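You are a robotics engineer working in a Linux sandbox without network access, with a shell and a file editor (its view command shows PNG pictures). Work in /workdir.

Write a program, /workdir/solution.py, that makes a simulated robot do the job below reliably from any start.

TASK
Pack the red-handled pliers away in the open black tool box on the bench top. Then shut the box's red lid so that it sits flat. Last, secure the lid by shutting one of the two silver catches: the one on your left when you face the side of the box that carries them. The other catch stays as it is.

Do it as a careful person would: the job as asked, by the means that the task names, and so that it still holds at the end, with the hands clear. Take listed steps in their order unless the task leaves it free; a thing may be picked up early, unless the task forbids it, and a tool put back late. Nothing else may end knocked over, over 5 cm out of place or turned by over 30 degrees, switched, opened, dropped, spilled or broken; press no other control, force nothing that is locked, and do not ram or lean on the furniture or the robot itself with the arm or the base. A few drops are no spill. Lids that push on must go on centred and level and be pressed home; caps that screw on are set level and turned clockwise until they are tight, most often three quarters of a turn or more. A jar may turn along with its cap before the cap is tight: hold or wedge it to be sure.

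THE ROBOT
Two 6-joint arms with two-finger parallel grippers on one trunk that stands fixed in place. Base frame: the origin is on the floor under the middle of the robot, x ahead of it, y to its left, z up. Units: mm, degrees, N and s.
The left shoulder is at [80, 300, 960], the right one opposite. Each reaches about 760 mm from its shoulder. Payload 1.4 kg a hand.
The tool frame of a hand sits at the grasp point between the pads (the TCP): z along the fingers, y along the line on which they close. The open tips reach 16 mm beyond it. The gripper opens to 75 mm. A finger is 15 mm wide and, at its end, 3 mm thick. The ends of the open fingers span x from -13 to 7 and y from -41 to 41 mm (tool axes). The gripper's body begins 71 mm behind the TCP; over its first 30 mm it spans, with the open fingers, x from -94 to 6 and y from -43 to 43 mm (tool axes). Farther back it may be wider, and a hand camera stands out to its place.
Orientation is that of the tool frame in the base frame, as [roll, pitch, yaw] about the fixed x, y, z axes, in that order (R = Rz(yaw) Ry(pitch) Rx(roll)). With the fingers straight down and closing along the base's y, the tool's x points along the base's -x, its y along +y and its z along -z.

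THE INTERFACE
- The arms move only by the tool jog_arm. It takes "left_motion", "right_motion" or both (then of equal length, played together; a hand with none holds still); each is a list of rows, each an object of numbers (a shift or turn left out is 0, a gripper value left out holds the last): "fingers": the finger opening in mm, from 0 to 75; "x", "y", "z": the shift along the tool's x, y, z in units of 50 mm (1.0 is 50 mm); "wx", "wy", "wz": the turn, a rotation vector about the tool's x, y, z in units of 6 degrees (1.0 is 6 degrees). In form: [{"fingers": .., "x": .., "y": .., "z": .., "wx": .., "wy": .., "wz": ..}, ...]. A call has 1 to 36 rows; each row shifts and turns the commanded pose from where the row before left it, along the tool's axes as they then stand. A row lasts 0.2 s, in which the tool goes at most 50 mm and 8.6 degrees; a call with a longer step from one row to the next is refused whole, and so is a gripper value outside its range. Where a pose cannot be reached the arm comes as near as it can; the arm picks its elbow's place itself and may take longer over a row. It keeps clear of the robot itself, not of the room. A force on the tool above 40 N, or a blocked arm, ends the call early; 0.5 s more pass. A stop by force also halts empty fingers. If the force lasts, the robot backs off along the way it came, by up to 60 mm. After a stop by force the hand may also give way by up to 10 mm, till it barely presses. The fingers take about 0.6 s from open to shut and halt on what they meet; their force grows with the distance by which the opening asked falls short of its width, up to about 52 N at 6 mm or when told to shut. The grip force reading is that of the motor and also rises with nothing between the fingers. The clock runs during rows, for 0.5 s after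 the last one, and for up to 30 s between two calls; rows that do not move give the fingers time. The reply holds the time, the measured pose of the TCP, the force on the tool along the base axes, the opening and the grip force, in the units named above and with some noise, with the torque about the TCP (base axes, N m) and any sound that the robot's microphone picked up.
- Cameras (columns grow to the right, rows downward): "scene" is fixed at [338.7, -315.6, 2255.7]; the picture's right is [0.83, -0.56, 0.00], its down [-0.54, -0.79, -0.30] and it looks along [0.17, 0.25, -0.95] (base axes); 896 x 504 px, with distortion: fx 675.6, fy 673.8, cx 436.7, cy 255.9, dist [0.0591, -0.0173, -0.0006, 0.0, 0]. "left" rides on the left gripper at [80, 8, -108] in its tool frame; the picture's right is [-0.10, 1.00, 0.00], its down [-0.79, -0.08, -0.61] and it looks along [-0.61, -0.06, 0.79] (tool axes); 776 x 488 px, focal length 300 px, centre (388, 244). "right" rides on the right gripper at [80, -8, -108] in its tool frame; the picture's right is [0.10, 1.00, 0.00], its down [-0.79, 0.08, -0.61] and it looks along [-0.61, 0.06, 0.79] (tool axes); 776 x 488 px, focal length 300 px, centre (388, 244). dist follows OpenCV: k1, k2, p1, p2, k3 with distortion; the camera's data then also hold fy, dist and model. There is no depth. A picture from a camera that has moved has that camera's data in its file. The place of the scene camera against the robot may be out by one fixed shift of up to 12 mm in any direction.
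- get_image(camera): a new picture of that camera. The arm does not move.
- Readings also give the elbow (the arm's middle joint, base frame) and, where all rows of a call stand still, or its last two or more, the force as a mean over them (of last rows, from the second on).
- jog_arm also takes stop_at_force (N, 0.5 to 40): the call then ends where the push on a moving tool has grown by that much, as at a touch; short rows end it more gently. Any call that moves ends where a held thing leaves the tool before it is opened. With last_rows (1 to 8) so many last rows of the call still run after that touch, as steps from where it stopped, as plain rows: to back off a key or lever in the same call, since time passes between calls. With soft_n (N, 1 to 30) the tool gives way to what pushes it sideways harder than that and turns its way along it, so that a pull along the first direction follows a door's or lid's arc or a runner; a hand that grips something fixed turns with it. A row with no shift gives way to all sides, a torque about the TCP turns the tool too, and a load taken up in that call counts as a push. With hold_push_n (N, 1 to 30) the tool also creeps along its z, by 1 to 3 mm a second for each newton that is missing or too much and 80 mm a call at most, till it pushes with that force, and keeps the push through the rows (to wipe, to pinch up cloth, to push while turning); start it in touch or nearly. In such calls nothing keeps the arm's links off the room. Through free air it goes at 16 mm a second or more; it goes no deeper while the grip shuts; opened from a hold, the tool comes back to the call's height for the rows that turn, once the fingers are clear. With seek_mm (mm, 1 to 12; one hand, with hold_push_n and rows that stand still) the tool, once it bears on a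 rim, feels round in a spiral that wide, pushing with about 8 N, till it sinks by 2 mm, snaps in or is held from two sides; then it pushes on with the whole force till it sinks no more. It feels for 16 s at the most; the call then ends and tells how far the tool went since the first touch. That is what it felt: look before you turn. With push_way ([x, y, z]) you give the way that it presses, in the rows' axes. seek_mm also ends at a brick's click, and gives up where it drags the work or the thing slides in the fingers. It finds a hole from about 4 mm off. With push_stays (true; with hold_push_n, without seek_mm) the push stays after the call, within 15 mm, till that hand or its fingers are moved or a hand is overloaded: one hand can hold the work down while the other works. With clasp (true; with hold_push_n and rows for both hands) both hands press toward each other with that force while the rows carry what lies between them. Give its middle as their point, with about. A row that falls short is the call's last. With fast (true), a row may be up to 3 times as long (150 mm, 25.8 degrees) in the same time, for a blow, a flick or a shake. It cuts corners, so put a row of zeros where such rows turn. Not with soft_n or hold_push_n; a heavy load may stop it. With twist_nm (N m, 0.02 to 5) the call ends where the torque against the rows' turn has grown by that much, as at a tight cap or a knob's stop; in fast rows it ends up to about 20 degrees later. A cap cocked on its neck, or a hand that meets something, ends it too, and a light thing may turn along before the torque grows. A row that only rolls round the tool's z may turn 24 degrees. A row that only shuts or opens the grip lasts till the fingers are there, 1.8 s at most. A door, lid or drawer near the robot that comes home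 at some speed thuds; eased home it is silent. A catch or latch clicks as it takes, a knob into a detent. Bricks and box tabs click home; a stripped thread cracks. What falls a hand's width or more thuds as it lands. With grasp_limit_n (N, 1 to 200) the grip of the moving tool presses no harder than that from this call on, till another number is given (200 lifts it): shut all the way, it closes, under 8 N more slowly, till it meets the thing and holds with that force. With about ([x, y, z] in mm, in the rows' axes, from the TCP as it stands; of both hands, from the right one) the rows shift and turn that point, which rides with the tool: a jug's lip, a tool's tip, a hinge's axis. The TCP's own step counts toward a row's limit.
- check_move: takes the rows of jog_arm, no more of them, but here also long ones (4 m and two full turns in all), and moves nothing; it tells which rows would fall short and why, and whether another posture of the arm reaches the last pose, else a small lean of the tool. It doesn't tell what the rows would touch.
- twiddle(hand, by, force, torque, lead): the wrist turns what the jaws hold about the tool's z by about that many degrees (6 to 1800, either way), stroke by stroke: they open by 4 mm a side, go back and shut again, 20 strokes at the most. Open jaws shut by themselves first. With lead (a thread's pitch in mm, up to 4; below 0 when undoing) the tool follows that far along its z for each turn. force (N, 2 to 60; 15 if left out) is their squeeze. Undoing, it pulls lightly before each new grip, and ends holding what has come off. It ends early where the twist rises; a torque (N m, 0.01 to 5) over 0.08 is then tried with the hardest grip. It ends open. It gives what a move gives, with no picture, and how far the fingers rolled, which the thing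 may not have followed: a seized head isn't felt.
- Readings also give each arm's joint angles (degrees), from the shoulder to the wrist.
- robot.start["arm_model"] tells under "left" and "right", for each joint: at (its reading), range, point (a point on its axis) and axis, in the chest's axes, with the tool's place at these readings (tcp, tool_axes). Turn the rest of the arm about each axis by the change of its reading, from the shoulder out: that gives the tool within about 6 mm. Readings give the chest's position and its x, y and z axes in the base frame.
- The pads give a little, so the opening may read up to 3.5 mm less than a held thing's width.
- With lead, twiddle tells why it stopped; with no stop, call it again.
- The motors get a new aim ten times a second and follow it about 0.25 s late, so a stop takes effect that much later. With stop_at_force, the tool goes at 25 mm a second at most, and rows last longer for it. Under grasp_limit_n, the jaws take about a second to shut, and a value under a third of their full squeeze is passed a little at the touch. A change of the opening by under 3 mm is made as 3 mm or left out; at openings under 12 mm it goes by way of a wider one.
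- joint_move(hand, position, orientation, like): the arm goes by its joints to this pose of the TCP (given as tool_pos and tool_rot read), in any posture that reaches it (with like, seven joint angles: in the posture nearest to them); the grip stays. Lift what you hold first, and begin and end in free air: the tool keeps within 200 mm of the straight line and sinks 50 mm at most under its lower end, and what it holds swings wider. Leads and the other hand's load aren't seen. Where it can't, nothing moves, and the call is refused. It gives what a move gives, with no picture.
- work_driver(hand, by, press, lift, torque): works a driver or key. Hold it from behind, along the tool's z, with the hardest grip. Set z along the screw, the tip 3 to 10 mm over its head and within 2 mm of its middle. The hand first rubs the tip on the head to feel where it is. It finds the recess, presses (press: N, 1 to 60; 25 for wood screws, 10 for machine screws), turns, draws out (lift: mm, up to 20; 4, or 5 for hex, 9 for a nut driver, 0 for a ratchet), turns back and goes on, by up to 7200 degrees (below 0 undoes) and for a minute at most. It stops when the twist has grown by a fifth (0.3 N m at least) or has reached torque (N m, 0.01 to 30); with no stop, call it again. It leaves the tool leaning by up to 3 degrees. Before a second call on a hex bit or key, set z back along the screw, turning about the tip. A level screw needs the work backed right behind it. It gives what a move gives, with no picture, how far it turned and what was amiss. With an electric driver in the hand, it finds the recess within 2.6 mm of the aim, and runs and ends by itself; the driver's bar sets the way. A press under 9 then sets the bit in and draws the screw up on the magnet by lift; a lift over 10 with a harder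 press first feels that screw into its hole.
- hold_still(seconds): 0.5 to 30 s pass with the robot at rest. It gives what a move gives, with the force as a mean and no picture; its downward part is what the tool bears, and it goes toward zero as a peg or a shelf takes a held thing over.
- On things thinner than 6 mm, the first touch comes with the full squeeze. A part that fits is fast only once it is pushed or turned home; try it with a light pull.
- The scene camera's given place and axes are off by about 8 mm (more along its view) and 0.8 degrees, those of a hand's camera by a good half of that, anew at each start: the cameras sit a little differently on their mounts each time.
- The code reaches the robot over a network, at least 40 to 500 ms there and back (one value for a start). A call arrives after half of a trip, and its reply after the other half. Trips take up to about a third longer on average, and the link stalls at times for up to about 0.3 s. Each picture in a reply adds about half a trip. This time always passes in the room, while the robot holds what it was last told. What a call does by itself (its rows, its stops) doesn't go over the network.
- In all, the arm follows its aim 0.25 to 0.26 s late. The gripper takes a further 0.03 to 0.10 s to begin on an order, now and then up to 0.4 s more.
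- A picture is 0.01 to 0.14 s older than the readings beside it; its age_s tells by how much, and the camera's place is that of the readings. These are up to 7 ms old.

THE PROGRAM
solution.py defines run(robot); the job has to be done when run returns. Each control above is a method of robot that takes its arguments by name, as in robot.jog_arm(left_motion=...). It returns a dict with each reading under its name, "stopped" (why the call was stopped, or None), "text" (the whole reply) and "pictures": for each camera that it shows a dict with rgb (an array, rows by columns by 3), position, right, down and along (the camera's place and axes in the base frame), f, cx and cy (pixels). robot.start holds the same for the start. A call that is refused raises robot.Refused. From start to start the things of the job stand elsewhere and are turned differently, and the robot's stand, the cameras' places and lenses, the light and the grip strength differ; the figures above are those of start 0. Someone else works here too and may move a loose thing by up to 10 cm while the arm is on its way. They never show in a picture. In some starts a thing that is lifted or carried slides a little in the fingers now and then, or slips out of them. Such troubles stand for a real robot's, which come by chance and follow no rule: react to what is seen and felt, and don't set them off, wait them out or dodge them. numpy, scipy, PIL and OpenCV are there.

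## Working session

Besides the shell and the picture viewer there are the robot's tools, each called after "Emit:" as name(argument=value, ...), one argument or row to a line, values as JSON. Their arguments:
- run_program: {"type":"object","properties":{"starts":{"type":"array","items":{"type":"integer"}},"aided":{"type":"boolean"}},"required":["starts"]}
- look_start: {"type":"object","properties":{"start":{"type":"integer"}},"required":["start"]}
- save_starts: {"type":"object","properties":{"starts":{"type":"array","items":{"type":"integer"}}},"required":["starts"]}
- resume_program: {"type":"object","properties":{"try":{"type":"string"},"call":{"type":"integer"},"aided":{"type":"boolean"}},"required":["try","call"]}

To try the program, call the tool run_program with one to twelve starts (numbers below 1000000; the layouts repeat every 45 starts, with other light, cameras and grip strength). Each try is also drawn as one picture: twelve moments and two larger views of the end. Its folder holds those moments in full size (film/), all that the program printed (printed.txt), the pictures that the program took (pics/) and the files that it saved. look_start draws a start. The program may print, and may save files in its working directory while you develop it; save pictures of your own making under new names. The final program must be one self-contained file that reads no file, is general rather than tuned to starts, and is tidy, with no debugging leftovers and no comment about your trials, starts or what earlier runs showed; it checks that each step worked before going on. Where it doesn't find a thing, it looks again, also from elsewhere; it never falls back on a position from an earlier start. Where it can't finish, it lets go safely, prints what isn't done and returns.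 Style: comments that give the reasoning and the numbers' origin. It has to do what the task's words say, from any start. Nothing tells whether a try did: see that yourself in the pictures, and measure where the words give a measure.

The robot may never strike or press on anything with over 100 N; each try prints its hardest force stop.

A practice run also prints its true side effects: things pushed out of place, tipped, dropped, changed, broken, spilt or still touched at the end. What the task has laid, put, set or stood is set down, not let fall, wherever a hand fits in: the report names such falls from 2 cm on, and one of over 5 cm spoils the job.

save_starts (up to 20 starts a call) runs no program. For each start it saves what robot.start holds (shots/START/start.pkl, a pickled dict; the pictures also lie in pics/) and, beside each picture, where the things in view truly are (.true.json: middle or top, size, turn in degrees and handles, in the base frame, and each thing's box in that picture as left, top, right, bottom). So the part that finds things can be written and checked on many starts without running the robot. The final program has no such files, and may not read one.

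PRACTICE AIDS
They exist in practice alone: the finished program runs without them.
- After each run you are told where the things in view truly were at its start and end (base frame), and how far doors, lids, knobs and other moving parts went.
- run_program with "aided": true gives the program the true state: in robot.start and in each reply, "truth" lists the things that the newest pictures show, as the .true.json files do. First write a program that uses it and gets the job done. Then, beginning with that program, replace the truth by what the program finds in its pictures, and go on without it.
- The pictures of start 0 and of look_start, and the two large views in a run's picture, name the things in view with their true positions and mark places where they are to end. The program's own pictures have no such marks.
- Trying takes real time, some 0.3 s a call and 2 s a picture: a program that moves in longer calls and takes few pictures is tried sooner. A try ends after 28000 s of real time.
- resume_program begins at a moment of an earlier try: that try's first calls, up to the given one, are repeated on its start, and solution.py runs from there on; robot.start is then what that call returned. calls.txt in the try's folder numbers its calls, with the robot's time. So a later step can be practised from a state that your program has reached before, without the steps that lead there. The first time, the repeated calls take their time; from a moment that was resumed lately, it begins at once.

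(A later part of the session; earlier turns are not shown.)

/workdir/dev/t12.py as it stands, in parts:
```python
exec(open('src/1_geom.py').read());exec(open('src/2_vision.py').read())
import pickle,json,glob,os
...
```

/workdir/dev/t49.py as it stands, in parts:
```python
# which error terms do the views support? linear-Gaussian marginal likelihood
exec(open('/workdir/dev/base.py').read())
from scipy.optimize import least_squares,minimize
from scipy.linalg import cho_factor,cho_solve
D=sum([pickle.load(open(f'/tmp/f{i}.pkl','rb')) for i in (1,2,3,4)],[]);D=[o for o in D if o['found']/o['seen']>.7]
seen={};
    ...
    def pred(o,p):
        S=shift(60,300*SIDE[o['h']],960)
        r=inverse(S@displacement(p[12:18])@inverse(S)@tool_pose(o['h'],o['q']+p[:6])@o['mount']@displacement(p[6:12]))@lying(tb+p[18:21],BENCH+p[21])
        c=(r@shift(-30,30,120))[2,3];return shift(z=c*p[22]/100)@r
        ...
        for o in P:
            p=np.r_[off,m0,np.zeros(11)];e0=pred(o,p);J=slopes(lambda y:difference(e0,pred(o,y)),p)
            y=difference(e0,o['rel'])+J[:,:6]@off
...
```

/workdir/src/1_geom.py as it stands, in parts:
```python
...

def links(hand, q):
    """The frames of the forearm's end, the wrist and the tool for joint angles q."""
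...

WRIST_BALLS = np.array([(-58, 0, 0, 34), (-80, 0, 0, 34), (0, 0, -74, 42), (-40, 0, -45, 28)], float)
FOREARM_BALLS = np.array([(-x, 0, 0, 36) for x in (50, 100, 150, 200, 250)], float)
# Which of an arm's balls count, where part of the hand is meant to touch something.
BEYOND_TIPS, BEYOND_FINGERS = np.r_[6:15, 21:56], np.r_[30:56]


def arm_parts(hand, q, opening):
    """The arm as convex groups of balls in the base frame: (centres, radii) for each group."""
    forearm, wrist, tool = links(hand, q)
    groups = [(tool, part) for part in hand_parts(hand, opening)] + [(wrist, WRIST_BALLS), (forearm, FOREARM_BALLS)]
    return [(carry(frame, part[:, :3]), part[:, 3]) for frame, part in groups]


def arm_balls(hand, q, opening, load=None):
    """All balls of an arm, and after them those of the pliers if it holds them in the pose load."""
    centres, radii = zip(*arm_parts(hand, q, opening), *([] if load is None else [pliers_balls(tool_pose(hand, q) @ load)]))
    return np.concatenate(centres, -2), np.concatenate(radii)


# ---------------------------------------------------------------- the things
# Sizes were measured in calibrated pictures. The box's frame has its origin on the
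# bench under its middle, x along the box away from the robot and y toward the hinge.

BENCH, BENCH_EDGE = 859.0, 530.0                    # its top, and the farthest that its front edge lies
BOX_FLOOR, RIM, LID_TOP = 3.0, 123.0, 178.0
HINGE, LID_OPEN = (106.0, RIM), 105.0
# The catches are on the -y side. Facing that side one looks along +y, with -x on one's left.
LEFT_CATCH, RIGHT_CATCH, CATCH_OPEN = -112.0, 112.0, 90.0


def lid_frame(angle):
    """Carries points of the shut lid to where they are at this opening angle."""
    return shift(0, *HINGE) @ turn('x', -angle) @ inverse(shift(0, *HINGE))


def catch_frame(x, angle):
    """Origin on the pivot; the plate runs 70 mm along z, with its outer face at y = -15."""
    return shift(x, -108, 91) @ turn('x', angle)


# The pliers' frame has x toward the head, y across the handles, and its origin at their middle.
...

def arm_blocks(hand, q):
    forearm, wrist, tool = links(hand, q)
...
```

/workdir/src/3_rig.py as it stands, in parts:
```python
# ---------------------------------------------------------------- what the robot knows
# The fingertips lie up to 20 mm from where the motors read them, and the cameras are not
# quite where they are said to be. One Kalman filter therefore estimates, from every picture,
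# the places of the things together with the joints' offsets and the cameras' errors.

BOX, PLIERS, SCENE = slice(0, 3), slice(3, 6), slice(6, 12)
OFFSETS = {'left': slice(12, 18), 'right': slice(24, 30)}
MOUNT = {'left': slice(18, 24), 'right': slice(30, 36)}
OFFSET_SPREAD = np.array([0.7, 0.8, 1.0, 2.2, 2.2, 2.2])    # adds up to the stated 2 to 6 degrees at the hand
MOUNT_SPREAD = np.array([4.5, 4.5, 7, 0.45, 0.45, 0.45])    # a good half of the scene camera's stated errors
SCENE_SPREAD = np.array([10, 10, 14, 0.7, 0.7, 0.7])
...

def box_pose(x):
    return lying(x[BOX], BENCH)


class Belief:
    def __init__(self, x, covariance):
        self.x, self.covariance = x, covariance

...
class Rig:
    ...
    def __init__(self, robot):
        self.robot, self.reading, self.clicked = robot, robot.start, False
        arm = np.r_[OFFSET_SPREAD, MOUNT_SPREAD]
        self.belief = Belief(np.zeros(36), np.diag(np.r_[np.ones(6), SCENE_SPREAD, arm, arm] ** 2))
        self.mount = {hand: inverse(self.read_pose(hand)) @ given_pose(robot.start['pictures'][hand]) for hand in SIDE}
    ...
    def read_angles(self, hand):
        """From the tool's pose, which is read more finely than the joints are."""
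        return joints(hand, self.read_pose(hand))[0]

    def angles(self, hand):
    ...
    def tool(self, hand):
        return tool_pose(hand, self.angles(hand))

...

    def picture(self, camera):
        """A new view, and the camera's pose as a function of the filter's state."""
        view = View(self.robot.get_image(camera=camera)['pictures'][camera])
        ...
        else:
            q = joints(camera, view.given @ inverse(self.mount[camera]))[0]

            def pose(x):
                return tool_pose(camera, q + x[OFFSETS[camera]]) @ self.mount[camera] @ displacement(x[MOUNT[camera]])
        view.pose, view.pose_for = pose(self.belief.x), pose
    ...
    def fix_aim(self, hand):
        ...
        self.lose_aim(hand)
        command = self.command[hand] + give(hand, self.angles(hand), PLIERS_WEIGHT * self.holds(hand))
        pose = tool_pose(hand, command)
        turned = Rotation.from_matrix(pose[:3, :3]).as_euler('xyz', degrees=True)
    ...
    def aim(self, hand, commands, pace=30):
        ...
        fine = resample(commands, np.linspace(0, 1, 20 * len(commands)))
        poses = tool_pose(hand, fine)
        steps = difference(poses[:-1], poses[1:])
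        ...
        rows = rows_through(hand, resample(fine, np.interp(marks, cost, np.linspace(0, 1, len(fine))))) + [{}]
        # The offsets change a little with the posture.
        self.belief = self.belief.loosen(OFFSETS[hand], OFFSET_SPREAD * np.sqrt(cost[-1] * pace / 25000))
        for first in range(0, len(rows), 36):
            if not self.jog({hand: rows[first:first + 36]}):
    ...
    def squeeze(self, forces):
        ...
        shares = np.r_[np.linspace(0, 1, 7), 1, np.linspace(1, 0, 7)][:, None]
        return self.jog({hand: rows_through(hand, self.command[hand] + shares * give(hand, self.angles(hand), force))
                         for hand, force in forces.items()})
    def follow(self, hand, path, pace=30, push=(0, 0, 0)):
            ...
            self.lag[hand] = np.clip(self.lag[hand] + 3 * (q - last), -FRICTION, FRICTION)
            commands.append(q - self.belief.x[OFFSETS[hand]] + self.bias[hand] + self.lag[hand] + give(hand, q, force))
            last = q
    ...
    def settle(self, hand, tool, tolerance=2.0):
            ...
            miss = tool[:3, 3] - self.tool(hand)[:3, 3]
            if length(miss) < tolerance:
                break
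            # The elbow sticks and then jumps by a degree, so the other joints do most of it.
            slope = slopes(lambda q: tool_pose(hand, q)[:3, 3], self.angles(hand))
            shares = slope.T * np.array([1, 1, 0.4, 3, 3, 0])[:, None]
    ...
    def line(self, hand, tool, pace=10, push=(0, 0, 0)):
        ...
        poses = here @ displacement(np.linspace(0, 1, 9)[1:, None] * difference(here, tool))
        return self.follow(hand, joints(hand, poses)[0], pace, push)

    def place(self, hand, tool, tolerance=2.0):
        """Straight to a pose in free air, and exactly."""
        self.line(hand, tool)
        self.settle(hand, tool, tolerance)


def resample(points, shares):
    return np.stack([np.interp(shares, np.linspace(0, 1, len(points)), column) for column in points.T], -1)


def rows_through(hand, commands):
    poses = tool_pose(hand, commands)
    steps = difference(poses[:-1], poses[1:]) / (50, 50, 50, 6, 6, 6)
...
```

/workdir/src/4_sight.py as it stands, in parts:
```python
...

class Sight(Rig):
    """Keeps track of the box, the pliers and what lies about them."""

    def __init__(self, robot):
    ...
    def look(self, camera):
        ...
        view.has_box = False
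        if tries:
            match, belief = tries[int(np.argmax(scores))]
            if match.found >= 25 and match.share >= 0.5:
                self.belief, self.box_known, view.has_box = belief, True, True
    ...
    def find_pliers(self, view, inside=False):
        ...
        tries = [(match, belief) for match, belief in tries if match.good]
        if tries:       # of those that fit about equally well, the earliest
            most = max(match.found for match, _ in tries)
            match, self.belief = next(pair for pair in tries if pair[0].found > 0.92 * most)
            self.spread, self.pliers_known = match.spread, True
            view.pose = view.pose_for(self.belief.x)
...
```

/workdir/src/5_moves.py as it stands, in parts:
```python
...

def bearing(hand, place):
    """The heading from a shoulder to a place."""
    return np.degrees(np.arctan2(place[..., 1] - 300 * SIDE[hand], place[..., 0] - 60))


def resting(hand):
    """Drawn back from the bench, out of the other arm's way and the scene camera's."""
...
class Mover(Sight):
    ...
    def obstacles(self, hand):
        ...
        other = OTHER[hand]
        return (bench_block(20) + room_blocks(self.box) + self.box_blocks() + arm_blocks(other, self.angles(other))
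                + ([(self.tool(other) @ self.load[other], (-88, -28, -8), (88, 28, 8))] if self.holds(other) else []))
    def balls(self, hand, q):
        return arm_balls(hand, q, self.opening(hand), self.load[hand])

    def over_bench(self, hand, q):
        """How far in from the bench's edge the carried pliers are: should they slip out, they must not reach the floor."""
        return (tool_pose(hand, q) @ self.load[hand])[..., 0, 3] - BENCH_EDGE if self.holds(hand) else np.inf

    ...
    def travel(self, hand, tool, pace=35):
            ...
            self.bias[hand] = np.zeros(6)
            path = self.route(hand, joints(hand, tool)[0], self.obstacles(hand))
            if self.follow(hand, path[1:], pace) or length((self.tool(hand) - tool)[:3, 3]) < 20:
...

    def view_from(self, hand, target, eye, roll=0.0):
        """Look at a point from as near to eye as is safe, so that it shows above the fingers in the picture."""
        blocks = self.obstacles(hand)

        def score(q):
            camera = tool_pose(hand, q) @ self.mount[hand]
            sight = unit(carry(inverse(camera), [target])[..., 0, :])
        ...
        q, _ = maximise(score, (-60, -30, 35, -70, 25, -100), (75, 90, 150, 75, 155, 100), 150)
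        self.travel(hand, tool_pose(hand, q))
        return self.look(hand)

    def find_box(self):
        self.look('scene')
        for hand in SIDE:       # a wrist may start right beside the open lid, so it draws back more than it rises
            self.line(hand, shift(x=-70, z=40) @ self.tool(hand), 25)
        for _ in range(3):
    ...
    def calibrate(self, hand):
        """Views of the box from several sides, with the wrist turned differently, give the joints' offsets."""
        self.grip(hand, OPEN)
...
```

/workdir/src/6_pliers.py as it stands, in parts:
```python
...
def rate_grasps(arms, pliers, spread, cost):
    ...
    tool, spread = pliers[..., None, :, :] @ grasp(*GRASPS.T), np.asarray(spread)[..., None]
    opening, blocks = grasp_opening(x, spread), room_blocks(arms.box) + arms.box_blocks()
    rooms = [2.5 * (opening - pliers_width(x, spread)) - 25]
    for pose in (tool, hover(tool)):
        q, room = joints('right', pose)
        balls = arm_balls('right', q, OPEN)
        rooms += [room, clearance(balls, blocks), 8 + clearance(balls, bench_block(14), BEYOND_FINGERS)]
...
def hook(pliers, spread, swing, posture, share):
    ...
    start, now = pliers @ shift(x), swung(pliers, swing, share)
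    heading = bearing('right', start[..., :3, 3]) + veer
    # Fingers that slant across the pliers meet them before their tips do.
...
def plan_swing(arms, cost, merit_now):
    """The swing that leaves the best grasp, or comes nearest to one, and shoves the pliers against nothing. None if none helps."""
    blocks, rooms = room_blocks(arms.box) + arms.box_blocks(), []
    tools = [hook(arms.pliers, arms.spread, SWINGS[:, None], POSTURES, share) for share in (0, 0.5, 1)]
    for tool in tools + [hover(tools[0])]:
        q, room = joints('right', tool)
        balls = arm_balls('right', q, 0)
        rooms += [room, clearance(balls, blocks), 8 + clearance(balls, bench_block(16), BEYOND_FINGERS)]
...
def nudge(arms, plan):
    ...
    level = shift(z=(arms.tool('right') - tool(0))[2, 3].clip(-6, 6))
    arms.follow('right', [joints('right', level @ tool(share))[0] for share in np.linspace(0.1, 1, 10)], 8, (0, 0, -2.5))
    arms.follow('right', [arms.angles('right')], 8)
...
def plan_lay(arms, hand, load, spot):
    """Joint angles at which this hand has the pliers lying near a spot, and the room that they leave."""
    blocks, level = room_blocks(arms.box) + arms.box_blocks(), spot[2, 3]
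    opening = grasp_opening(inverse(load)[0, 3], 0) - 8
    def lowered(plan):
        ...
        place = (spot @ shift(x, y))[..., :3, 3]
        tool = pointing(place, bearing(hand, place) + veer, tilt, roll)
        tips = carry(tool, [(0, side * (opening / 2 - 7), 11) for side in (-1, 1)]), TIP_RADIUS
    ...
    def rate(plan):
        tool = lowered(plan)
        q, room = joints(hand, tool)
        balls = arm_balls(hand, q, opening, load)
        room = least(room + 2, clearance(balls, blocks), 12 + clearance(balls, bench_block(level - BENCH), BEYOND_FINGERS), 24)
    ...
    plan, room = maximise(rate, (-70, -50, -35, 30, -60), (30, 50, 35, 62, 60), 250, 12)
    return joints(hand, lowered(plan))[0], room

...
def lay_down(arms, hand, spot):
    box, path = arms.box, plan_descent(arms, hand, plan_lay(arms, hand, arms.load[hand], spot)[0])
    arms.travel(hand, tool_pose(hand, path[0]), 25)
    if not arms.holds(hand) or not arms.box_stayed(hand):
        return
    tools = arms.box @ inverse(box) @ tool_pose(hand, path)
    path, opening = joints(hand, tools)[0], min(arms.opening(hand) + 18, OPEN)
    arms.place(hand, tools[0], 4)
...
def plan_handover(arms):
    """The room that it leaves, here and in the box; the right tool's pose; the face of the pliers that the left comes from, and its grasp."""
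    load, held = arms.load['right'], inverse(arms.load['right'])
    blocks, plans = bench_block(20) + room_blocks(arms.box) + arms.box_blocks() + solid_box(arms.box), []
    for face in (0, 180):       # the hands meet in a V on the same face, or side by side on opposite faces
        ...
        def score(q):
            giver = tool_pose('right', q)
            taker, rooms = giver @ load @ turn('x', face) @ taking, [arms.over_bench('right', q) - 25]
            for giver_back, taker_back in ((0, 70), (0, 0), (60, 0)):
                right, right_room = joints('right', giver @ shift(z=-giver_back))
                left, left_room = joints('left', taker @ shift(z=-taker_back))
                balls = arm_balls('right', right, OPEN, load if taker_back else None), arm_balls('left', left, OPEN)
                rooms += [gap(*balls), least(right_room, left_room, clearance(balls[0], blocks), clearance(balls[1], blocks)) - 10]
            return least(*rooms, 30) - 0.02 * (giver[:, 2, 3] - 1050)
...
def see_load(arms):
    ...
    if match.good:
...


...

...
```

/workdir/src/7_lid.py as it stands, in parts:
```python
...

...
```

```bash
cd /workdir && python3 - <<'E'
s=open('dev/t49.py').read()
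s=s.replace("""        r=inverse(S@displacement(p[12:18])@inverse(S)@tool_pose(o['h'],o['q']+p[:6])@o['mount']""","""        q=o['q']+p[:6];f,w,t=links(o['h'],q);H=turn('z',-SIDE[o['h']]*q[0]);U=H@turn('y',q[1])
        dv=H[:3,:2]@p[23:25]+U[:3,2]*p[25]+f[:3,0]*p[26]+w[:3,2]*p[27]
        r=inverse(S@displacement(p[12:18])@inverse(S)@shift(*dv)@t@displacement(p[28:34])@o['mount']""").replace('np.zeros(11)','np.zeros(22)')
open('dev/t49.py','w').write(s)
E
python3 dev/t49.py >/dev/null; cat > dev/t52.py <<'E'
exec(open('/workdir/dev/t51.py').read().split('exec("X=')[0])
_c2=comps
def comps(R):
    K,M,y=_c2(R);same=np.kron(np.array([[a['h']==b['h'] for b in R] for a in R]),np.ones((6,6)))
    for j,a in enumerate(('rad','tan','upper','fore','wlink','tx','ty','tz','trx','try','trz')):
        c=np.concatenate([r['J'][:,23+j] for r in R]);K[a]=np.outer(c,c)*same;M[a]=c
    return K,M,y
exec("X=[comps"+open('/workdir/dev/t50.py').read().split("X=[comps")[1].split('if __name__')[0])
B=['bx','by','bz','brx','bry','brz'];b0=r6('off')+['mountp','camp','camr','fit'];m=['z','flex3']
if __name__=='__main__':
  fit(b0+B,m)
  fit(b0+B[2:]+['rad','tan'],m)
  fit(b0+B[2:]+['upper','fore','wlink','tan'],m)
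  fit(b0+B+['rad','tan','upper','fore','wlink'],m+['rad','upper','fore','wlink'])
  fit(b0+B+['tx','ty','tz','trx','try','trz'],m+['tx','tz'])
  fit(b0+B+['rad','tan','upper','fore','wlink','tx','ty','tz','trx','try','trz','wbx','wby','wbry'],m+['rad','upper','fore','wlink','tx','tz','flex1','flex2'])
E
OMP_NUM_THREADS=1 timeout 550 python3 dev/t52.py
```

```text
1071.5 off0=0.37 off1=0.35 off2=0.19 off3=2.15 off4=1.61 off5=2.05 mountp=0.67 camp=1.90 camr=0.23 bx=8.14 by=3.37 bz=1.66 brx=0.05 bry=0.32 brz=0.36 | mean z=0.82 flex3=0.26
1288.5 off0=0.34 off1=0.27 off3=2.20 off4=1.57 off5=2.00 mountp=2.54 camp=2.39 camr=0.22 bz=1.97 brx=0.33 bry=0.39 brz=0.36 rad=5.79 tan=2.60 | mean z=1.94 flex3=0.26
1297.8 off0=0.34 off1=0.27 off3=2.15 off4=1.57 off5=2.01 mountp=2.75 camp=2.41 camr=0.22 brx=0.31 bry=0.40 brz=0.36 upper=1.81 fore=5.29 tan=2.63 | mean z=2.10 flex3=0.25
1050.4 off0=0.37 off1=0.32 off2=0.30 off3=2.14 off4=1.60 off5=2.05 mountp=0.44 camp=1.78 camr=0.22 bx=8.40 by=3.86 bz=0.04 brx=0.12 bry=0.32 brz=0.33 tan=2.45 upper=1.64 fore=0.73 | mean z=2.35 flex3=0.24 rad=1.04 upper=0.71 fore=-0.16 wlink=-1.14
1061.5 off0=0.38 off1=0.29 off2=0.30 off3=2.13 off4=1.60 off5=2.05 camp=1.89 camr=0.22 bx=8.00 by=3.51 bz=1.20 brx=0.06 bry=0.32 brz=0.35 ty=0.96 tz=0.94 trx=0.05 try=0.06 | mean z=1.90 flex3=0.24 tx=-0.13 tz=-1.34
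986.8 off0=0.38 off1=0.24 off2=0.34 off3=2.14 off4=1.60 off5=2.03 camp=1.74 camr=0.20 bx=8.20 by=2.80 bz=0.67 brx=0.10 bry=0.22 brz=0.33 tan=2.55 upper=1.63 fore=0.06 ty=0.62 trx=0.09 try=0.07 wbx=1.84 wby=2.63 wbry=0.32 | mean z=-0.92 flex3=0.27 rad=0.76 upper=-0.43 fore=-2.58 wlink=0.31 tx=-0.01 tz=-1.22 flex1=0.05 flex2=0.04
```

```bash
cd /workdir && cat > dev/t53.py <<'E'
exec(open('/workdir/dev/base.py').read())
D=sum([pickle.load(open(f'/tmp/f{i}.pkl','rb')) for i in (1,2,3,4)],[]);D=[o for o in D if o['found']/o['seen']>.68]
runs=sorted({o['run'] for o in D})
# linearise once
for run in runs:
    O=[o for o in D if o['run']==run];tb=truebox(things(O[0]['n']))
    for o in O:
        def pred(p): return inverse(shift(*p[6:9])@tool_pose(o['h'],o['q']+p[:6])@o['mount']@displacement(p[9:15]))@lying(tb+p[15:18],860)
        off=o['x'][OFFSETS[o['h']]]*(0,0,0,1,1,1);p=np.r_[off,0,0,0,o['x'][MOUNT[o['h']]],0,0,0];e0=pred(p);o['J']=slopes(lambda y:difference(e0,pred(y)),p);o['y']=difference(e0,o['rel'])+o['J'][:,:6]@off
        o['T']=slopes(lambda d:(inverse(o['rel']@displacement(d))@inverse(o['mount']))[:3,3],np.zeros(6));o['C']=np.linalg.inv(o['info']+1e-6*np.eye(6))
def seq(osp,bsp,odr,bdr,slack):
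    E=[];A=[];B=[];Z=[]
    for run in runs:
        O=[o for o in D if o['run']==run];arm=np.r_[osp,bsp,.8,.8,.8,.2,.2,.2];P=np.diag(np.r_[arm,arm,10,10,.7]**2);x=np.zeros(33);cnt={'left':0,'right':0};last={}
        for o in O:
            i=0 if o['h']=='left' else 15;H=np.zeros((6,33));H[:,i:i+15]=o['J'][:,:15];H[:,30:]=o['J'][:,15:]
            if o['h'] in last: P[i:i+9,i:i+9]+=np.diag(np.r_[odr,[bdr]*3]**2*(200+6*length(o['q']-last[o['h']]))/500)
            last[o['h']]=o['q'];S=H@P@H.T+o['C']+np.diag(np.repeat(slack,3)**2);K=P@H.T@np.linalg.inv(S);r=o['y']-H@x
            x=x+K@r;P=P-K@H@P
            if cnt[o['h']]>=3 and o['found']>60: E.append(length(o['T']@r));A.append(length(o['T']@(o['y']-H@x)));Z.append(r@np.linalg.solve(S,r)/6)
            cnt[o['h']]+=1
        B.append(length(x[30:32]))
    print(osp,bsp,odr,bdr,slack,'before',np.percentile(E,(50,90,100)),'after',np.percentile(A,(50,90,100)),'chi',np.percentile(Z,(50,90,100)),'box',np.percentile(B,(50,100)),len(E),flush=True)
old=np.array([.7,.8,1,2.2,2.2,2.2]);new=np.array([.55,.5,.35,2.2,1.8,2.1])
seq(old,[1e-3]*3,old*.14,0,(1,.2))
for odr in (.05,.1,.2):
  for bdr in (0,.7,1.5):
    seq(new,[8.5,3.5,2],np.array([.5,.5,.5,1,1,1])*odr,bdr,(1,.2))
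seq(new,[8.5,3.5,2],new*.1,1,(1,.2));seq(new,[8.5,3.5,2],new*.1,1,(2,.2));seq(new,[8.5,3.5,2],new*.1,1,(1.5,.3))
E
python3 dev/t53.py
```

```text
[0.7 0.8 1.  2.2 2.2 2.2] [0.001, 0.001, 0.001] [0.1 0.1 0.1 0.3 0.3 0.3] 0 (1, 0.2) before [ 3.7  7.3 17.1] after [ 1.8  3.5 11.9] chi [0.4 1.1 5.4] box [ 7.4 21.8] 95
[0.6 0.5 0.3 2.2 1.8 2.1] [8.5, 3.5, 2] [0.  0.  0.  0.1 0.1 0.1] 0 (1, 0.2) before [ 3.6  6.7 17.8] after [ 2.2  4.8 15.4] chi [ 0.9  2.5 13.3] box [ 5.2 10.5] 95
[0.6 0.5 0.3 2.2 1.8 2.1] [8.5, 3.5, 2] [0.  0.  0.  0.1 0.1 0.1] 0.7 (1, 0.2) before [ 3.7  6.8 18.5] after [ 1.9  4.6 13.9] chi [0.7 2.5 8.2] box [ 5.  10.3] 95
[0.6 0.5 0.3 2.2 1.8 2.1] [8.5, 3.5, 2] [0.  0.  0.  0.1 0.1 0.1] 1.5 (1, 0.2) before [ 3.9  7.5 19.4] after [ 1.6  4.9 11.3] chi [0.5 1.7 5.3] box [ 5.  10.2] 95
[0.6 0.5 0.3 2.2 1.8 2.1] [8.5, 3.5, 2] [0.1 0.1 0.1 0.1 0.1 0.1] 0 (1, 0.2) before [ 3.5  6.9 17.6] after [ 2.1  4.4 14.5] chi [ 0.7  2.1 11.2] box [ 5.  10.4] 95
[0.6 0.5 0.3 2.2 1.8 2.1] [8.5, 3.5, 2] [0.1 0.1 0.1 0.1 0.1 0.1] 0.7 (1, 0.2) before [ 3.5  7.  18.2] after [ 1.8  4.3 13.4] chi [0.6 1.9 7.4] box [ 5.1 10.3] 95
[0.6 0.5 0.3 2.2 1.8 2.1] [8.5, 3.5, 2] [0.1 0.1 0.1 0.1 0.1 0.1] 1.5 (1, 0.2) before [ 3.8  7.4 19.2] after [ 1.4  4.3 11.3] chi [0.4 1.3 5. ] box [ 5.1 10.3] 95
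[0.6 0.5 0.3 2.2 1.8 2.1] [8.5, 3.5, 2] [0.1 0.1 0.1 0.2 0.2 0.2] 0 (1, 0.2) before [ 3.3  7.  17.3] after [ 1.8  3.9 12.7] chi [0.5 1.4 7.3] box [ 5.  10.4] 95
[0.6 0.5 0.3 2.2 1.8 2.1] [8.5, 3.5, 2] [0.1 0.1 0.1 0.2 0.2 0.2] 0.7 (1, 0.2) before [ 3.4  7.1 17.7] after [ 1.6  3.7 12.2] chi [0.4 1.2 5.7] box [ 4.9 10.3] 95
[0.6 0.5 0.3 2.2 1.8 2.1] [8.5, 3.5, 2] [0.1 0.1 0.1 0.2 0.2 0.2] 1.5 (1, 0.2) before [ 3.5  7.6 18.6] after [ 1.4  3.6 10.9] chi [0.3 0.9 4.2] box [ 5.  10.3] 95
[0.6 0.5 0.3 2.2 1.8 2.1] [8.5, 3.5, 2] [0.1 0.1 0.  0.2 0.2 0.2] 1 (1, 0.2) before [ 3.4  7.1 18.2] after [ 1.7  3.6 12.1] chi [0.4 1.2 5.2] box [ 4.8 10.4] 95
[0.6 0.5 0.3 2.2 1.8 2.1] [8.5, 3.5, 2] [0.1 0.1 0.  0.2 0.2 0.2] 1 (2, 0.2) before [ 3.3  6.8 18. ] after [ 1.8  3.6 12.3] chi [0.3 0.8 3.7] box [ 4.9 10.4] 95
[0.6 0.5 0.3 2.2 1.8 2.1] [8.5, 3.5, 2] [0.1 0.1 0.  0.2 0.2 0.2] 1 (1.5, 0.3) before [ 3.4  6.9 18.1] after [ 1.8  3.5 12.4] chi [0.3 0.9 4.2] box [ 4.9 10.4] 95
```

```bash
cd /workdir && for r in runs/03[67]_*; do grep -h -m1 "see_load" $r/dbg.txt | sed -e "s|^|${r:9} |" -e 's/pliers at.*//' -e 's/  */ /g'; done; cp -r src old/src_037; cp dev/hooks.py old/hooks_037.py; grep -n "joints(\|tool_pose(\|links(\|give(\|arm_balls(\|arm_parts(\|arm_blocks(\|bearing(\|OFFSETS\|hand_parts" src/[3-8]*.py | wc -l
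```

```text
start1 #47 see_load True 49 70 moved [ 0.6 -1.9 -1.8 -1.4 -2.8 2.3] 
start10 #61 see_load True 52 75 moved [ 0.4 -5.6 -1.2 -0.2 -0.9 -2.4] 
start12 #37 see_load False 32 56 moved [0. 0. 0. 0. 0. 0.] 
start13 #39 see_load True 70 77 moved [-1.9 2.1 -2.3 -0. -3.7 -2.1] 
start14 #44 see_load False 19 22 moved [0. 0. 0. 0. 0. 0.] 
start5 #49 see_load False 32 35 moved [0. 0. 0. 0. 0. 0.] 
start7 #53 see_load True 67 73 moved [ 1.7 2.5 2.2 0.2 -0.3 -1. ] 
start8 #50 see_load True 70 78 moved [-0.1 2.2 -2.2 -0.1 -1.5 -1.7] 
start17 #87 see_load False 53 92 moved [0. 0. 0. 0. 0. 0.] 
start18 #56 see_load True 45 65 moved [ 0. -1.4 -1. -0.4 -3.7 2.3] 
start21 #38 see_load True 72 92 moved [-2.3 -2.6 -1.8 0. 1.9 -4.2] 
start22 #40 see_load True 67 71 moved [-0.3 1.8 0.5 -0.6 -1.1 -2. ] 
start25 #37 see_load False 28 46 moved [ 0. 0. 0. -0. -0. 0.] 
start26 #37 see_load False 32 57 moved [ 0. 0. -0. 0. 0. 0.] 
start27 #57 see_load True 43 65 moved [ 0.4 -2.9 -1.6 -1. -3.2 -1.4] 
start29 #49 see_load True 43 65 moved [-0.4 -1.6 1.1 0.1 -0.5 0.9] 
54
```

```bash
cd /workdir/runs && python3 ../dev/mont.py /tmp/m.png 3 0.66 036_start12/v037_load.jpg 036_start14/v044_load.jpg 036_start5/v049_load.jpg 037_start25/v037_load.jpg 037_start26/v037_load.jpg 037_start27/v057_load.jpg; grep -h "== pick_up\|== hand_over" 036_start{12,14,5}/dbg.txt 037_start2{5,6,7}/dbg.txt | cut -c1-80
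```

```text
== pick_up #24 [-26.   0.  32.   4.]
== hand_over #33  180 
== pick_up #30 [58.  0. 38. 10.]
== hand_over #40  180 
== pick_up #30 [-46.   0.  38.   0.]
== pick_up #36 [58.  0. 38.  0.]
== hand_over #45  180 
== pick_up #24 [-46. 180.  38.   0.]
== hand_over #33  180 
== pick_up #24 [-46.   0.  38.   0.]
== hand_over #33  0 
== pick_up #40 [-46.   0.  38.   0.]
== hand_over #53  0 
```

View /tmp/m.png

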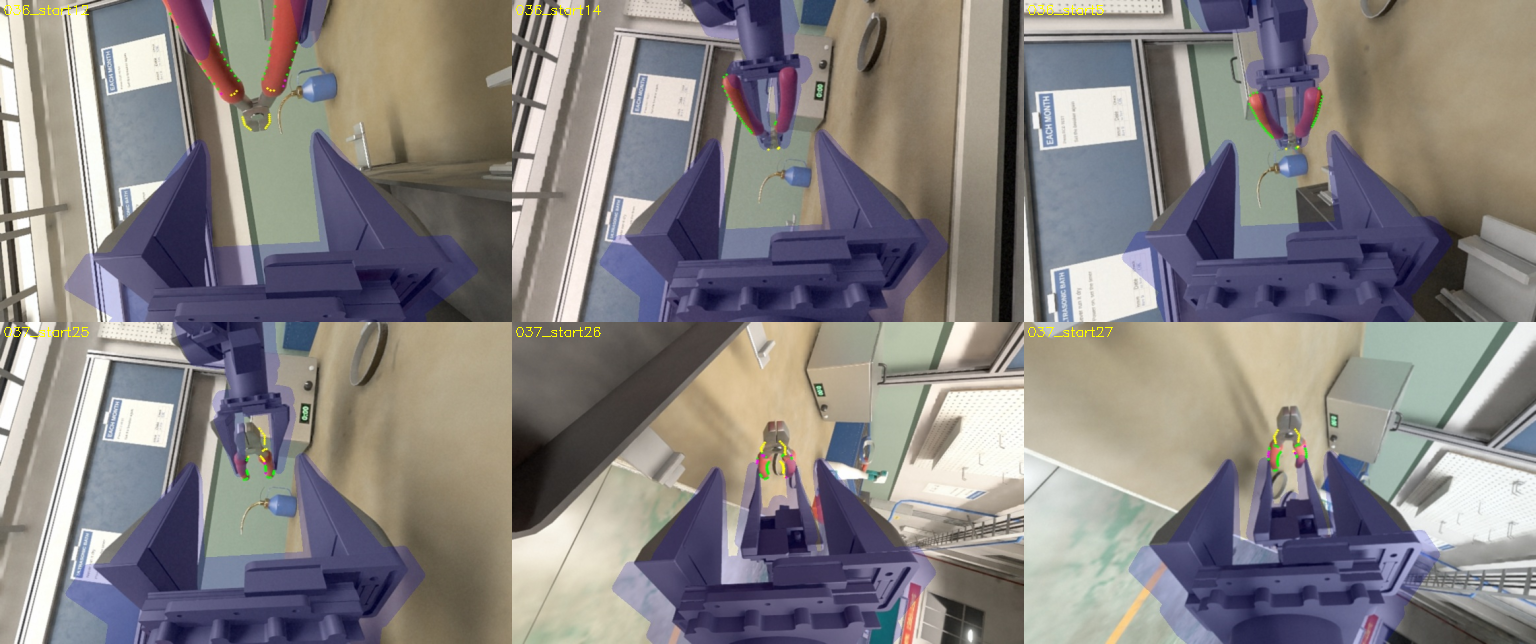

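```bash
cd /workdir && python3 - <<'E'
import re
def sub(path,pairs):
    s=open(path).read()
    for a,b in pairs:
        assert s.count(a)==1,(path,s.count(a),a)
        s=s.replace(a,b)
    open(path,'w').write(s)
p='src/1_geom.py';s=open(p).read()
a=s.index('def links(hand, q):');b=s.index('# ---------------------------------------------------------------- the things')
new='''WRIST_BALLS = np.array([(-58, 0, 0, 34), (-80, 0, 0, 34), (0, 0, -74, 42), (-40, 0, -45, 28)], float)
FOREARM_BALLS = np.array([(-x, 0, 0, 36) for x in (50, 100, 150, 200, 250)], float)
# Which of an arm's balls count, where part of the hand is meant to touch something.
BEYOND_TIPS, BEYOND_FINGERS = np.r_[6:15, 21:56], np.r_[30:56]


def joint_room(q):
    """A degree counts as 3 mm; 3 degrees are kept for the joints' unknown offsets."""
    return 3 * (np.minimum(q - JOINT_LOW, JOINT_HIGH - q).min(-1) - 3)


class Arm:
    """The motion and the bulk of one arm, whose shoulder stands so many mm off its nominal place."""

    def __init__(self, hand, off=(0, 0, 0)):
        self.side = SIDE[hand]
        self.shoulder = shift(*np.add((60, 300 * self.side, 960), off))

    def links(self, q):
        """The frames of the forearm's end, the wrist and the tool for joint angles q."""
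        q, s = np.moveaxis(np.asarray(q, float), -1, 0), -self.side
        forearm = (self.shoulder @ turn('z', s * q[0]) @ shift(x=20) @ turn('y', q[1])
                   @ shift(z=UPPER_ARM) @ turn('y', q[2] - 90) @ shift(245, 0, 60))
        wrist = forearm @ turn('y', q[3] + 90) @ shift(z=74)
        return forearm, wrist, wrist @ turn('x', s * (q[4] - 90)) @ turn('z', s * q[5]) @ WRIST_TO_TCP

    def tool(self, q):
        return self.links(q)[2]

    def reach(self, tool):
        """Joint angles for a tool pose, and the room left to the arm's limits (about mm; below 0: none)."""
        s = -self.side
        wrist = inverse(self.shoulder) @ tool @ inverse(WRIST_TO_TCP)
        heading = np.degrees(np.arctan2(wrist[..., 1, 3], wrist[..., 0, 3]))
        wrist = turn('z', -heading) @ wrist
        pitch = np.arctan2(wrist[..., 0, 2], wrist[..., 2, 2])
        rest = turn('y', -np.degrees(pitch)) @ wrist
        ahead, up = wrist[..., 0, 3] - 20 - 74 * np.sin(pitch), wrist[..., 2, 3] - 74 * np.cos(pitch)
        span = np.hypot(ahead, up)
        bend = np.arccos(np.clip((span ** 2 - UPPER_ARM ** 2 - FOREARM ** 2) / (2 * UPPER_ARM * FOREARM), -1, 1))
        q2 = np.degrees(np.arctan2(ahead, up) - np.arctan2(FOREARM * np.sin(bend), UPPER_ARM + FOREARM * np.cos(bend)))
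        q3 = np.degrees(bend) + FOREARM_ANGLE
        q4 = (np.degrees(pitch) - q2 - q3 + 180) % 360 - 180
        q5 = 90 + s * np.degrees(np.arctan2(-rest[..., 1, 2], rest[..., 2, 2]))
        q6 = s * np.degrees(np.arctan2(-rest[..., 0, 1], rest[..., 0, 0]))
        q = np.stack([s * heading, q2, q3, q4, q5, q6], -1)
        # In the last 2.5 mm of stretch (11 degrees of bend) the elbow's friction alone reads as a force of 40 N.
        return q, least(4 * (UPPER_ARM + FOREARM - 2.5 - span), joint_room(q))

    def joints(self, tool):
        return self.reach(tool)[0]

    def bearing(self, place):
        """The heading from the shoulder to a place."""
        return np.degrees(np.arctan2(place[..., 1] - self.shoulder[1, 3], place[..., 0] - self.shoulder[0, 3]))

    def give(self, q, force):
        """How far beyond q the soft joints must be aimed for the TCP to push with this force."""
        here, there = self.tool(q)[..., None, :3, 3], self.tool(q[..., None, :] + 0.05 * np.eye(6))[..., :3, 3]
        return np.degrees((there - here) @ force / (1000 * np.radians(0.05)) / STIFFNESS)

    def parts(self, q, opening):
        """The arm as convex groups of balls, (centres, radii) for each, from its data sheet and its side views."""
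        sections = [(13, -6, 4, 4), (0, -10, 4, 6), (-15, -22, 3, 9), (-30, -40, 1, 13), (-45, -60, -2, 18), (-60, -76, -6, 24)]
        fingers = [[(x, side * (opening + thick) / 2, z, thick / 2)
                    for z, back, front, thick in sections for x in np.linspace(back, front, 2 if z > -20 else 3)]
                   for side in (-1, 1)]
        rail = [(x, y, -80, 14) for x in (-80, -44, -8) for y in (-36, 0, 36)]
        motors = [(-44, 0, z, 32) for z in (-112, -145, -178)] + [(-82, 0, -100, 16)]
        camera = [(86, 8 * self.side, -116, 18)] + [(x, 6 * self.side, -115, 7) for x in (10, 35, 58)]
        forearm, wrist, tool = self.links(q)
        groups = [(tool, np.array(part, float)) for part in fingers + [rail, motors, camera]]
        groups += [(wrist, WRIST_BALLS), (forearm, FOREARM_BALLS)]
        return [(carry(frame, part[:, :3]), part[:, 3]) for frame, part in groups]

    def balls(self, q, opening, load=None):
        """All balls of the arm, and after them those of the pliers if it holds them in the pose load."""
        centres, radii = zip(*self.parts(q, opening), *([] if load is None else [pliers_balls(self.tool(q) @ load)]))
        return np.concatenate(centres, -2), np.concatenate(radii)

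    def blocks(self, q):
        """The arm as an obstacle to the other one."""
        forearm, wrist, tool = self.links(q)
        return [(tool, (-30, -45, -30), (8, 45, 16)), (tool, (-94, -62, -100), (8, 62, -30)),
                (tool, (-76, -32, -210), (-12, 32, -100)), (tool, (0, -26, -134), (104, 26, -98)),
                (wrist, (-114, -40, -116), (42, 40, 34)), (forearm, (-290, -40, -60), (40, 40, 40))]


'''
s=s[:a].rstrip('\n')+'\n'+new+s[b:]
s=s[:s.index('def arm_blocks(hand, q):')].rstrip('\n')+'\n'
s=s.replace('BENCH, BENCH_EDGE = 859.0, 530.0','BENCH, BENCH_EDGE = 860.0, 530.0')
open(p,'w').write(s)

sub('src/3_rig.py',[
("""# The fingertips lie up to 20 mm from where the motors read them, and the cameras are not
# quite where they are said to be. One Kalman filter therefore estimates, from every picture,
# the places of the things together with the joints' offsets and the cameras' errors.
""","""# The fingertips lie up to 30 mm from where the motors read them, and the cameras are not quite where
# they are said to be. One Kalman filter therefore estimates, from every picture, the places of the
# things together with the errors of the arms (joint offsets, a shifted shoulder) and of the cameras.
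"""),
("""OFFSETS = {'left': slice(12, 18), 'right': slice(24, 30)}
MOUNT = {'left': slice(18, 24), 'right': slice(30, 36)}
OFFSET_SPREAD = np.array([0.7, 0.8, 1.0, 2.2, 2.2, 2.2])    # adds up to the stated 2 to 6 degrees at the hand
""","""OFFSETS = {'left': slice(12, 18), 'right': slice(27, 33)}
SHOULDER = {'left': slice(18, 21), 'right': slice(33, 36)}
MOUNT = {'left': slice(21, 27), 'right': slice(36, 42)}
OFFSET_SPREAD = np.array([0.6, 0.5, 0.4, 2.2, 2.0, 2.2])    # adds up to the stated 2 to 6 degrees at the hand
SHOULDER_SPREAD = np.array([9, 4, 2])                       # measured with the hand cameras
"""),
("""def box_pose(x):
    return lying(x[BOX], BENCH)
""","""def box_pose(x):
    return lying(x[BOX], BENCH)


def tool_pose(hand, read_angles, x):
    return Arm(hand, x[SHOULDER[hand]]).tool(read_angles + x[OFFSETS[hand]])
"""),
("""        arm = np.r_[OFFSET_SPREAD, MOUNT_SPREAD]
        self.belief = Belief(np.zeros(36),""","""        arm = np.r_[OFFSET_SPREAD, SHOULDER_SPREAD, MOUNT_SPREAD]
        self.belief = Belief(np.zeros(42),"""),
("""        return joints(hand, self.read_pose(hand))[0]
""","""        return Arm(hand).joints(self.read_pose(hand))

    def arm(self, hand):
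        return Arm(hand, self.belief.x[SHOULDER[hand]])
"""),
("return tool_pose(hand, self.angles(hand))","return self.arm(hand).tool(self.angles(hand))"),
("q = joints(camera, view.given @ inverse(self.mount[camera]))[0]","q = Arm(camera).joints(view.given @ inverse(self.mount[camera]))"),
("tool_pose(camera, q + x[OFFSETS[camera]]) @","tool_pose(camera, q, x) @"),
('''    def picture(self, camera):
        """A new view, and the camera's pose as a function of the filter's state."""''','''    def picture(self, camera, hands=SIDE):
        """A new view with these hands' arms masked, and the camera's pose as a function of the filter's state."""'''),
("""        for hand in SIDE:
            for centres, radii in arm_parts(hand, self.angles(hand), self.opening(hand))[""","""        for hand in hands:
            for centres, radii in self.arm(hand).parts(self.angles(hand), self.opening(hand))["""),
("+ give(hand, self.angles(hand), PLIERS_WEIGHT * self.holds(hand))\n        pose = tool_pose(hand, command)","+ Arm(hand).give(self.angles(hand), PLIERS_WEIGHT * self.holds(hand))\n        pose = Arm(hand).tool(command)"),
("poses = tool_pose(hand, fine)","poses = Arm(hand).tool(fine)"),
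("""        # The offsets change a little with the posture.
        self.belief = self.belief.loosen(OFFSETS[hand], OFFSET_SPREAD * np.sqrt(cost[-1] * pace / 25000))
""","""        drift = np.sqrt(cost[-1] * pace / 500)      # the errors change a little with the posture
        self.belief = self.belief.loosen(OFFSETS[hand], 0.1 * drift * OFFSET_SPREAD).loosen(SHOULDER[hand], [drift] * 3)
"""),
("shares * give(hand, self.angles(hand), force))","shares * Arm(hand).give(self.angles(hand), force))"),
("self.lag[hand] + give(hand, q, force))","self.lag[hand] + Arm(hand).give(q, force))"),
("""            if length(miss) < tolerance:
                break""","""            if not tolerance < length(miss) < 20:       # more than that is no sag, but a stop
                break"""),
("lambda q: tool_pose(hand, q)[:3, 3]","lambda q: Arm(hand).tool(q)[:3, 3]"),
("joints(hand, poses)[0], pace","self.arm(hand).joints(poses), pace"),
('''        """Straight to a pose in free air, and exactly."""
        self.line(hand, tool)
        self.settle(hand, tool, tolerance)
''','''        """Straight to a pose in free air, and exactly."""
        for _ in range(2):
            self.line(hand, tool)
            self.settle(hand, tool, tolerance)
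            if length((self.tool(hand) - tool)[:3, 3]) < 20:
                return
        raise Trouble('the %s hand does not get to its place' % hand)
'''),
("poses = tool_pose(hand, commands)","poses = Arm(hand).tool(commands)"),
])
sub('src/5_moves.py',[
('''def bearing(hand, place):
    """The heading from a shoulder to a place."""
    return np.degrees(np.arctan2(place[..., 1] - 300 * SIDE[hand], place[..., 0] - 60))


''',''),
("+ arm_blocks(other, self.angles(other))","+ self.arm(other).blocks(self.angles(other))"),
("return arm_balls(hand, q, self.opening(hand)","return self.arm(hand).balls(q, self.opening(hand)"),
("(tool_pose(hand, q) @ self.load[hand])","(self.arm(hand).tool(q) @ self.load[hand])"),
("joints(hand, tool)[0], self.obstacles","self.arm(hand).joints(tool), self.obstacles"),
("""        blocks = self.obstacles(hand)

        def score(q):
            camera = tool_pose(hand, q) @""","""        arm, blocks = self.arm(hand), self.obstacles(hand)

        def score(q):
            camera = arm.tool(q) @"""),
('''    def view_from(self, hand, target, eye, roll=0.0):
        """Look at a point from as near to eye as is safe, so that it shows above the fingers in the picture."""''',
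'''    def face(self, hand, target, eye, roll=0.0):
        """Bring the hand's camera as near to eye as is safe, so that a point shows above the fingers in its picture."""'''),
("""        self.travel(hand, tool_pose(hand, q))
        return self.look(hand)
""","""        self.travel(hand, arm.tool(q))

    def view_from(self, hand, target, eye, roll=0.0):
        self.face(hand, target, eye, roll)
        return self.look(hand)
"""),
("give the joints' offsets.","give the arm's errors."),
])
sub('src/7_lid.py',[
("def plan_lid(box):","def plan_lid(arm, box):"),
("q, room = joints('left', lid_grip(box, plan, angle, *rest))\n            balls = arm_balls('left', q, OPEN)","q, room = arm.reach(lid_grip(box, plan, angle, *rest))\n            balls = arm.balls(q, OPEN)"),
("plan_lid(arms.box)","plan_lid(arms.arm('left'), arms.box)"),
("joints('left', lid_grip(arms.box, plan, angles))[0]","arms.arm('left').joints(lid_grip(arms.box, plan, angles))"),
("def plan_hold(box):","def plan_hold(arm, box):"),
("q, room = joints('left', seat(box, plan) @ shift(z=-back))\n            balls = arm_balls('left', q, SEAT_OPENING)","q, room = arm.reach(seat(box, plan) @ shift(z=-back))\n            balls = arm.balls(q, SEAT_OPENING)"),
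("give('left', q, force)","arm.give(q, force)"),
("plan_hold(arms.box)","plan_hold(arms.arm('left'), arms.box)"),
("def plan_catch(box, others):","def plan_catch(arm, box, others):"),
("q, room = joints('right', catch_touch(box, plan, angle, depth) @ shift(z=-back))\n            balls = arm_balls('right', q, 0)","q, room = arm.reach(catch_touch(box, plan, angle, depth) @ shift(z=-back))\n            balls = arm.balls(q, 0)"),
("give('right', q, MOST_PUSH","arm.give(q, MOST_PUSH"),
("    arms.follow('right', [joints('right', catch_touch(arms.box, plan, angle))[0] for angle in np.linspace(CATCH_OPEN, 4, 13)], 8)","    arc = np.stack([catch_touch(arms.box, plan, angle) for angle in np.linspace(CATCH_OPEN, 4, 13)])\n    arms.follow('right', arms.arm('right').joints(arc), 8)"),
("arm_blocks('left', arms.angles('left'))","arms.arm('left').blocks(arms.angles('left'))"),
("plan_catch(arms.box, others)","plan_catch(arms.arm('right'), arms.box, others)"),
])
sub('src/6_pliers.py',[
("    opening, blocks = grasp_opening(x, spread), room_blocks","    arm, opening, blocks = arms.arm('right'), grasp_opening(x, spread), room_blocks"),
("q, room = joints('right', pose)\n        balls = arm_balls('right', q, OPEN)","q, room = arm.reach(pose)\n        balls = arm.balls(q, OPEN)"),
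("heading = bearing('right', start","heading = Arm('right').bearing(start"),
("    blocks, rooms = room_blocks(arms.box) + arms.box_blocks(), []","    arm, blocks, rooms = arms.arm('right'), room_blocks(arms.box) + arms.box_blocks(), []"),
("q, room = joints('right', tool)\n        balls = arm_balls('right', q, 0)","q, room = arm.reach(tool)\n        balls = arm.balls(q, 0)"),
("    arms.follow('right', [joints('right', level @ tool(share))[0] for share in np.linspace(0.1, 1, 10)], 8, (0, 0, -2.5))","    stroke = np.stack([level @ tool(share) for share in np.linspace(0.1, 1, 10)])\n    arms.follow('right', arms.arm('right').joints(stroke), 8, (0, 0, -2.5))"),
("    blocks, level = room_blocks(arms.box) + arms.box_blocks(), spot[2, 3]","    arm, blocks, level = arms.arm(hand), room_blocks(arms.box) + arms.box_blocks(), spot[2, 3]"),
("bearing(hand, place) + veer","arm.bearing(place) + veer"),
("q, room = joints(hand, tool)\n        balls = arm_balls(hand, q, opening, load)","q, room = arm.reach(tool)\n        balls = arm.balls(q, opening, load)"),
("return joints(hand, lowered(plan))[0], room","return arm.joints(lowered(plan)), room"),
("""    box, path = arms.box, plan_descent(arms, hand, plan_lay(arms, hand, arms.load[hand], spot)[0])
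    arms.travel(hand, tool_pose(hand, path[0]), 25)
""","""    path = plan_descent(arms, hand, plan_lay(arms, hand, arms.load[hand], spot)[0])
    box, tools = arms.box, arms.arm(hand).tool(path)
    arms.travel(hand, tools[0], 25)
"""),
("""@ tool_pose(hand, path)
    path, opening = joints(hand, tools)[0],""","""@ tools
    path, opening = arms.arm(hand).joints(tools),"""),
("    load, held = arms.load['right'], inverse(arms.load['right'])\n","    left, right, load, held = arms.arm('left'), arms.arm('right'), arms.load['right'], inverse(arms.load['right'])\n"),
("giver = tool_pose('right', q)","giver = right.tool(q)"),
("""                right, right_room = joints('right', giver @ shift(z=-giver_back))
                left, left_room = joints('left', taker @ shift(z=-taker_back))
                balls = arm_balls('right', right, OPEN, load if taker_back else None), arm_balls('left', left, OPEN)
""","""                right_q, right_room = right.reach(giver @ shift(z=-giver_back))
                left_q, left_room = left.reach(taker @ shift(z=-taker_back))
                balls = right.balls(right_q, OPEN, load if taker_back else None), left.balls(left_q, OPEN)
"""),
("tool_pose('right', q), face, taking","right.tool(q), face, taking"),
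('''    """The left camera measures how the pliers sit in the right hand, since they may have slid."""
    view, q, load = arms.picture('left'), arms.read_angles('right'), arms.load['right']
    match, belief = arms.match_pliers(view, arms.belief, lambda x: tool_pose('right', q + x[OFFSETS['right']]) @ load, (4, 5), 0.0)
    if match.good:
        arms.belief = belief
''','''    """The left camera measures how the pliers sit in the right hand, since they may have slid."""
    view, q, load = arms.picture('left', ['left']), arms.read_angles('right'), arms.load['right']
    tries = [arms.match_pliers(view, arms.belief, lambda x: tool_pose('right', q, x) @ load, slack, 0.0)
             for slack in ((3, 4), (8, 8), (14, 14))]
    match, belief = first_of_the_best(tries)
    if match.found >= 40 and match.share > 0.5:     # the fingers hide part of them
        arms.belief = belief
'''),
('''def hand_over(arms, giver, face, taking):
    def taker():
        return arms.tool('right') @ arms.load['right'] @ turn('x', face) @ taking

    arms.grip('left', OPEN)
    arms.travel('right', giver, 25)
    for _ in range(3):
        if arms.holds('right'):
            arms.travel('left', taker() @ shift(z=-70))
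        if not arms.holds('right'):
            return
        see_load(arms)
        tool = taker()
''','''def hand_over(arms, giver, face, taking):
    """Pass the pliers to the left hand, which first has a look square at that face of them."""
    def pliers():
        return arms.tool('right') @ arms.load['right'] @ turn('x', face)

    arms.grip('left', OPEN)
    arms.travel('right', giver, 25)
    for _ in range(3):
        if arms.holds('right'):
            arms.face('left', *carry(pliers(), [(0, 0, 0), (taking[0, 3], 0, 220)]))
        if arms.holds('right'):
            see_load(arms)
            arms.travel('left', pliers() @ taking @ shift(z=-70))
        if not arms.holds('right'):
            return
        tool = pliers() @ taking
'''),
("turn('z', bearing('right', place))","turn('z', Arm('right').bearing(place))"),
])
sub('src/4_sight.py',[
("""        if tries:       # of those that fit about equally well, the earliest
            most = max(match.found for match, _ in tries)
            match, self.belief = next(pair for pair in tries if pair[0].found > 0.92 * most)
""","""        if tries:
            match, self.belief = first_of_the_best(tries)
"""),
("""

class Sight(Rig):""",'''

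def first_of_the_best(tries):
    """Of (match, belief) pairs that fit about equally well, the earliest, which assumes the least change."""
    most = max(match.found for match, _ in tries)
    return next(pair for pair in tries if pair[0].found >= 0.92 * most)


class Sight(Rig):'''),
])
E
grep -n "joints(\(hand\|'\|camera\)\|tool_pose(\|links(hand\| give(\|arm_balls(\|arm_parts(\|arm_blocks(\| bearing(\|hand_parts" src/*.py dev/hooks.py dev/sim.py dev/base.py dev/t40.py dev/t42.py | cut -c1-150; sed -n 88,112p src/1_geom.py
```

```text
src/1_geom.py:156:    def bearing(self, place):
src/1_geom.py:160:    def give(self, q, force):
src/3_rig.py:29:def tool_pose(hand, read_angles, x):
src/3_rig.py:112:                return tool_pose(camera, q, x) @ self.mount[camera] @ displacement(x[MOUNT[camera]])
src/6_pliers.py:245:    tries = [arms.match_pliers(view, arms.belief, lambda x: tool_pose('right', q, x) @ load, slack, 0.0)
dev/hooks.py:31:    ok=_fol(s,hand,path,pace,push,**o);l=s.reading;T=tool_pose(hand,path[-1])


# ---------------------------------------------------------------- the arms
# Link lengths and joint ranges are those of robot.start["arm_model"], without
# its idle third entry. The left arm is the mirror image of the right one.

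SIDE = {'left': 1, 'right': -1}
OTHER = {'left': 'right', 'right': 'left'}
JOINT_LOW = np.array([-148, -88, 2, -88, 2, -118.0])
JOINT_HIGH = np.array([173, 118, 175, 88, 178, 118.0])
UPPER_ARM, FOREARM, FOREARM_ANGLE = 264.0, np.hypot(245, 60), np.degrees(np.arctan2(60, 245))
WRIST_TO_TCP = shift(44, 0, 166.3)
STIFFNESS = np.array([80, 80, 80, 10, 10, 10.0])    # N m/rad, from the joints' give under a known push
OPEN = 75.0
DOWN = turn('y', 180)                               # fingers down, camera toward the robot
TIP, TIP_RADIUS = shift(z=11), 5.0                  # the shut fingers' end, taken as a ball
WRIST_BALLS = np.array([(-58, 0, 0, 34), (-80, 0, 0, 34), (0, 0, -74, 42), (-40, 0, -45, 28)], float)
FOREARM_BALLS = np.array([(-x, 0, 0, 36) for x in (50, 100, 150, 200, 250)], float)
# Which of an arm's balls count, where part of the hand is meant to touch something.
BEYOND_TIPS, BEYOND_FINGERS = np.r_[6:15, 21:56], np.r_[30:56]


def joint_room(q):
    """A degree counts as 3 mm; 3 degrees are kept for the joints' unknown offsets."""
    return 3 * (np.minimum(q - JOINT_LOW, JOINT_HIGH - q).min(-1) - 3)
```

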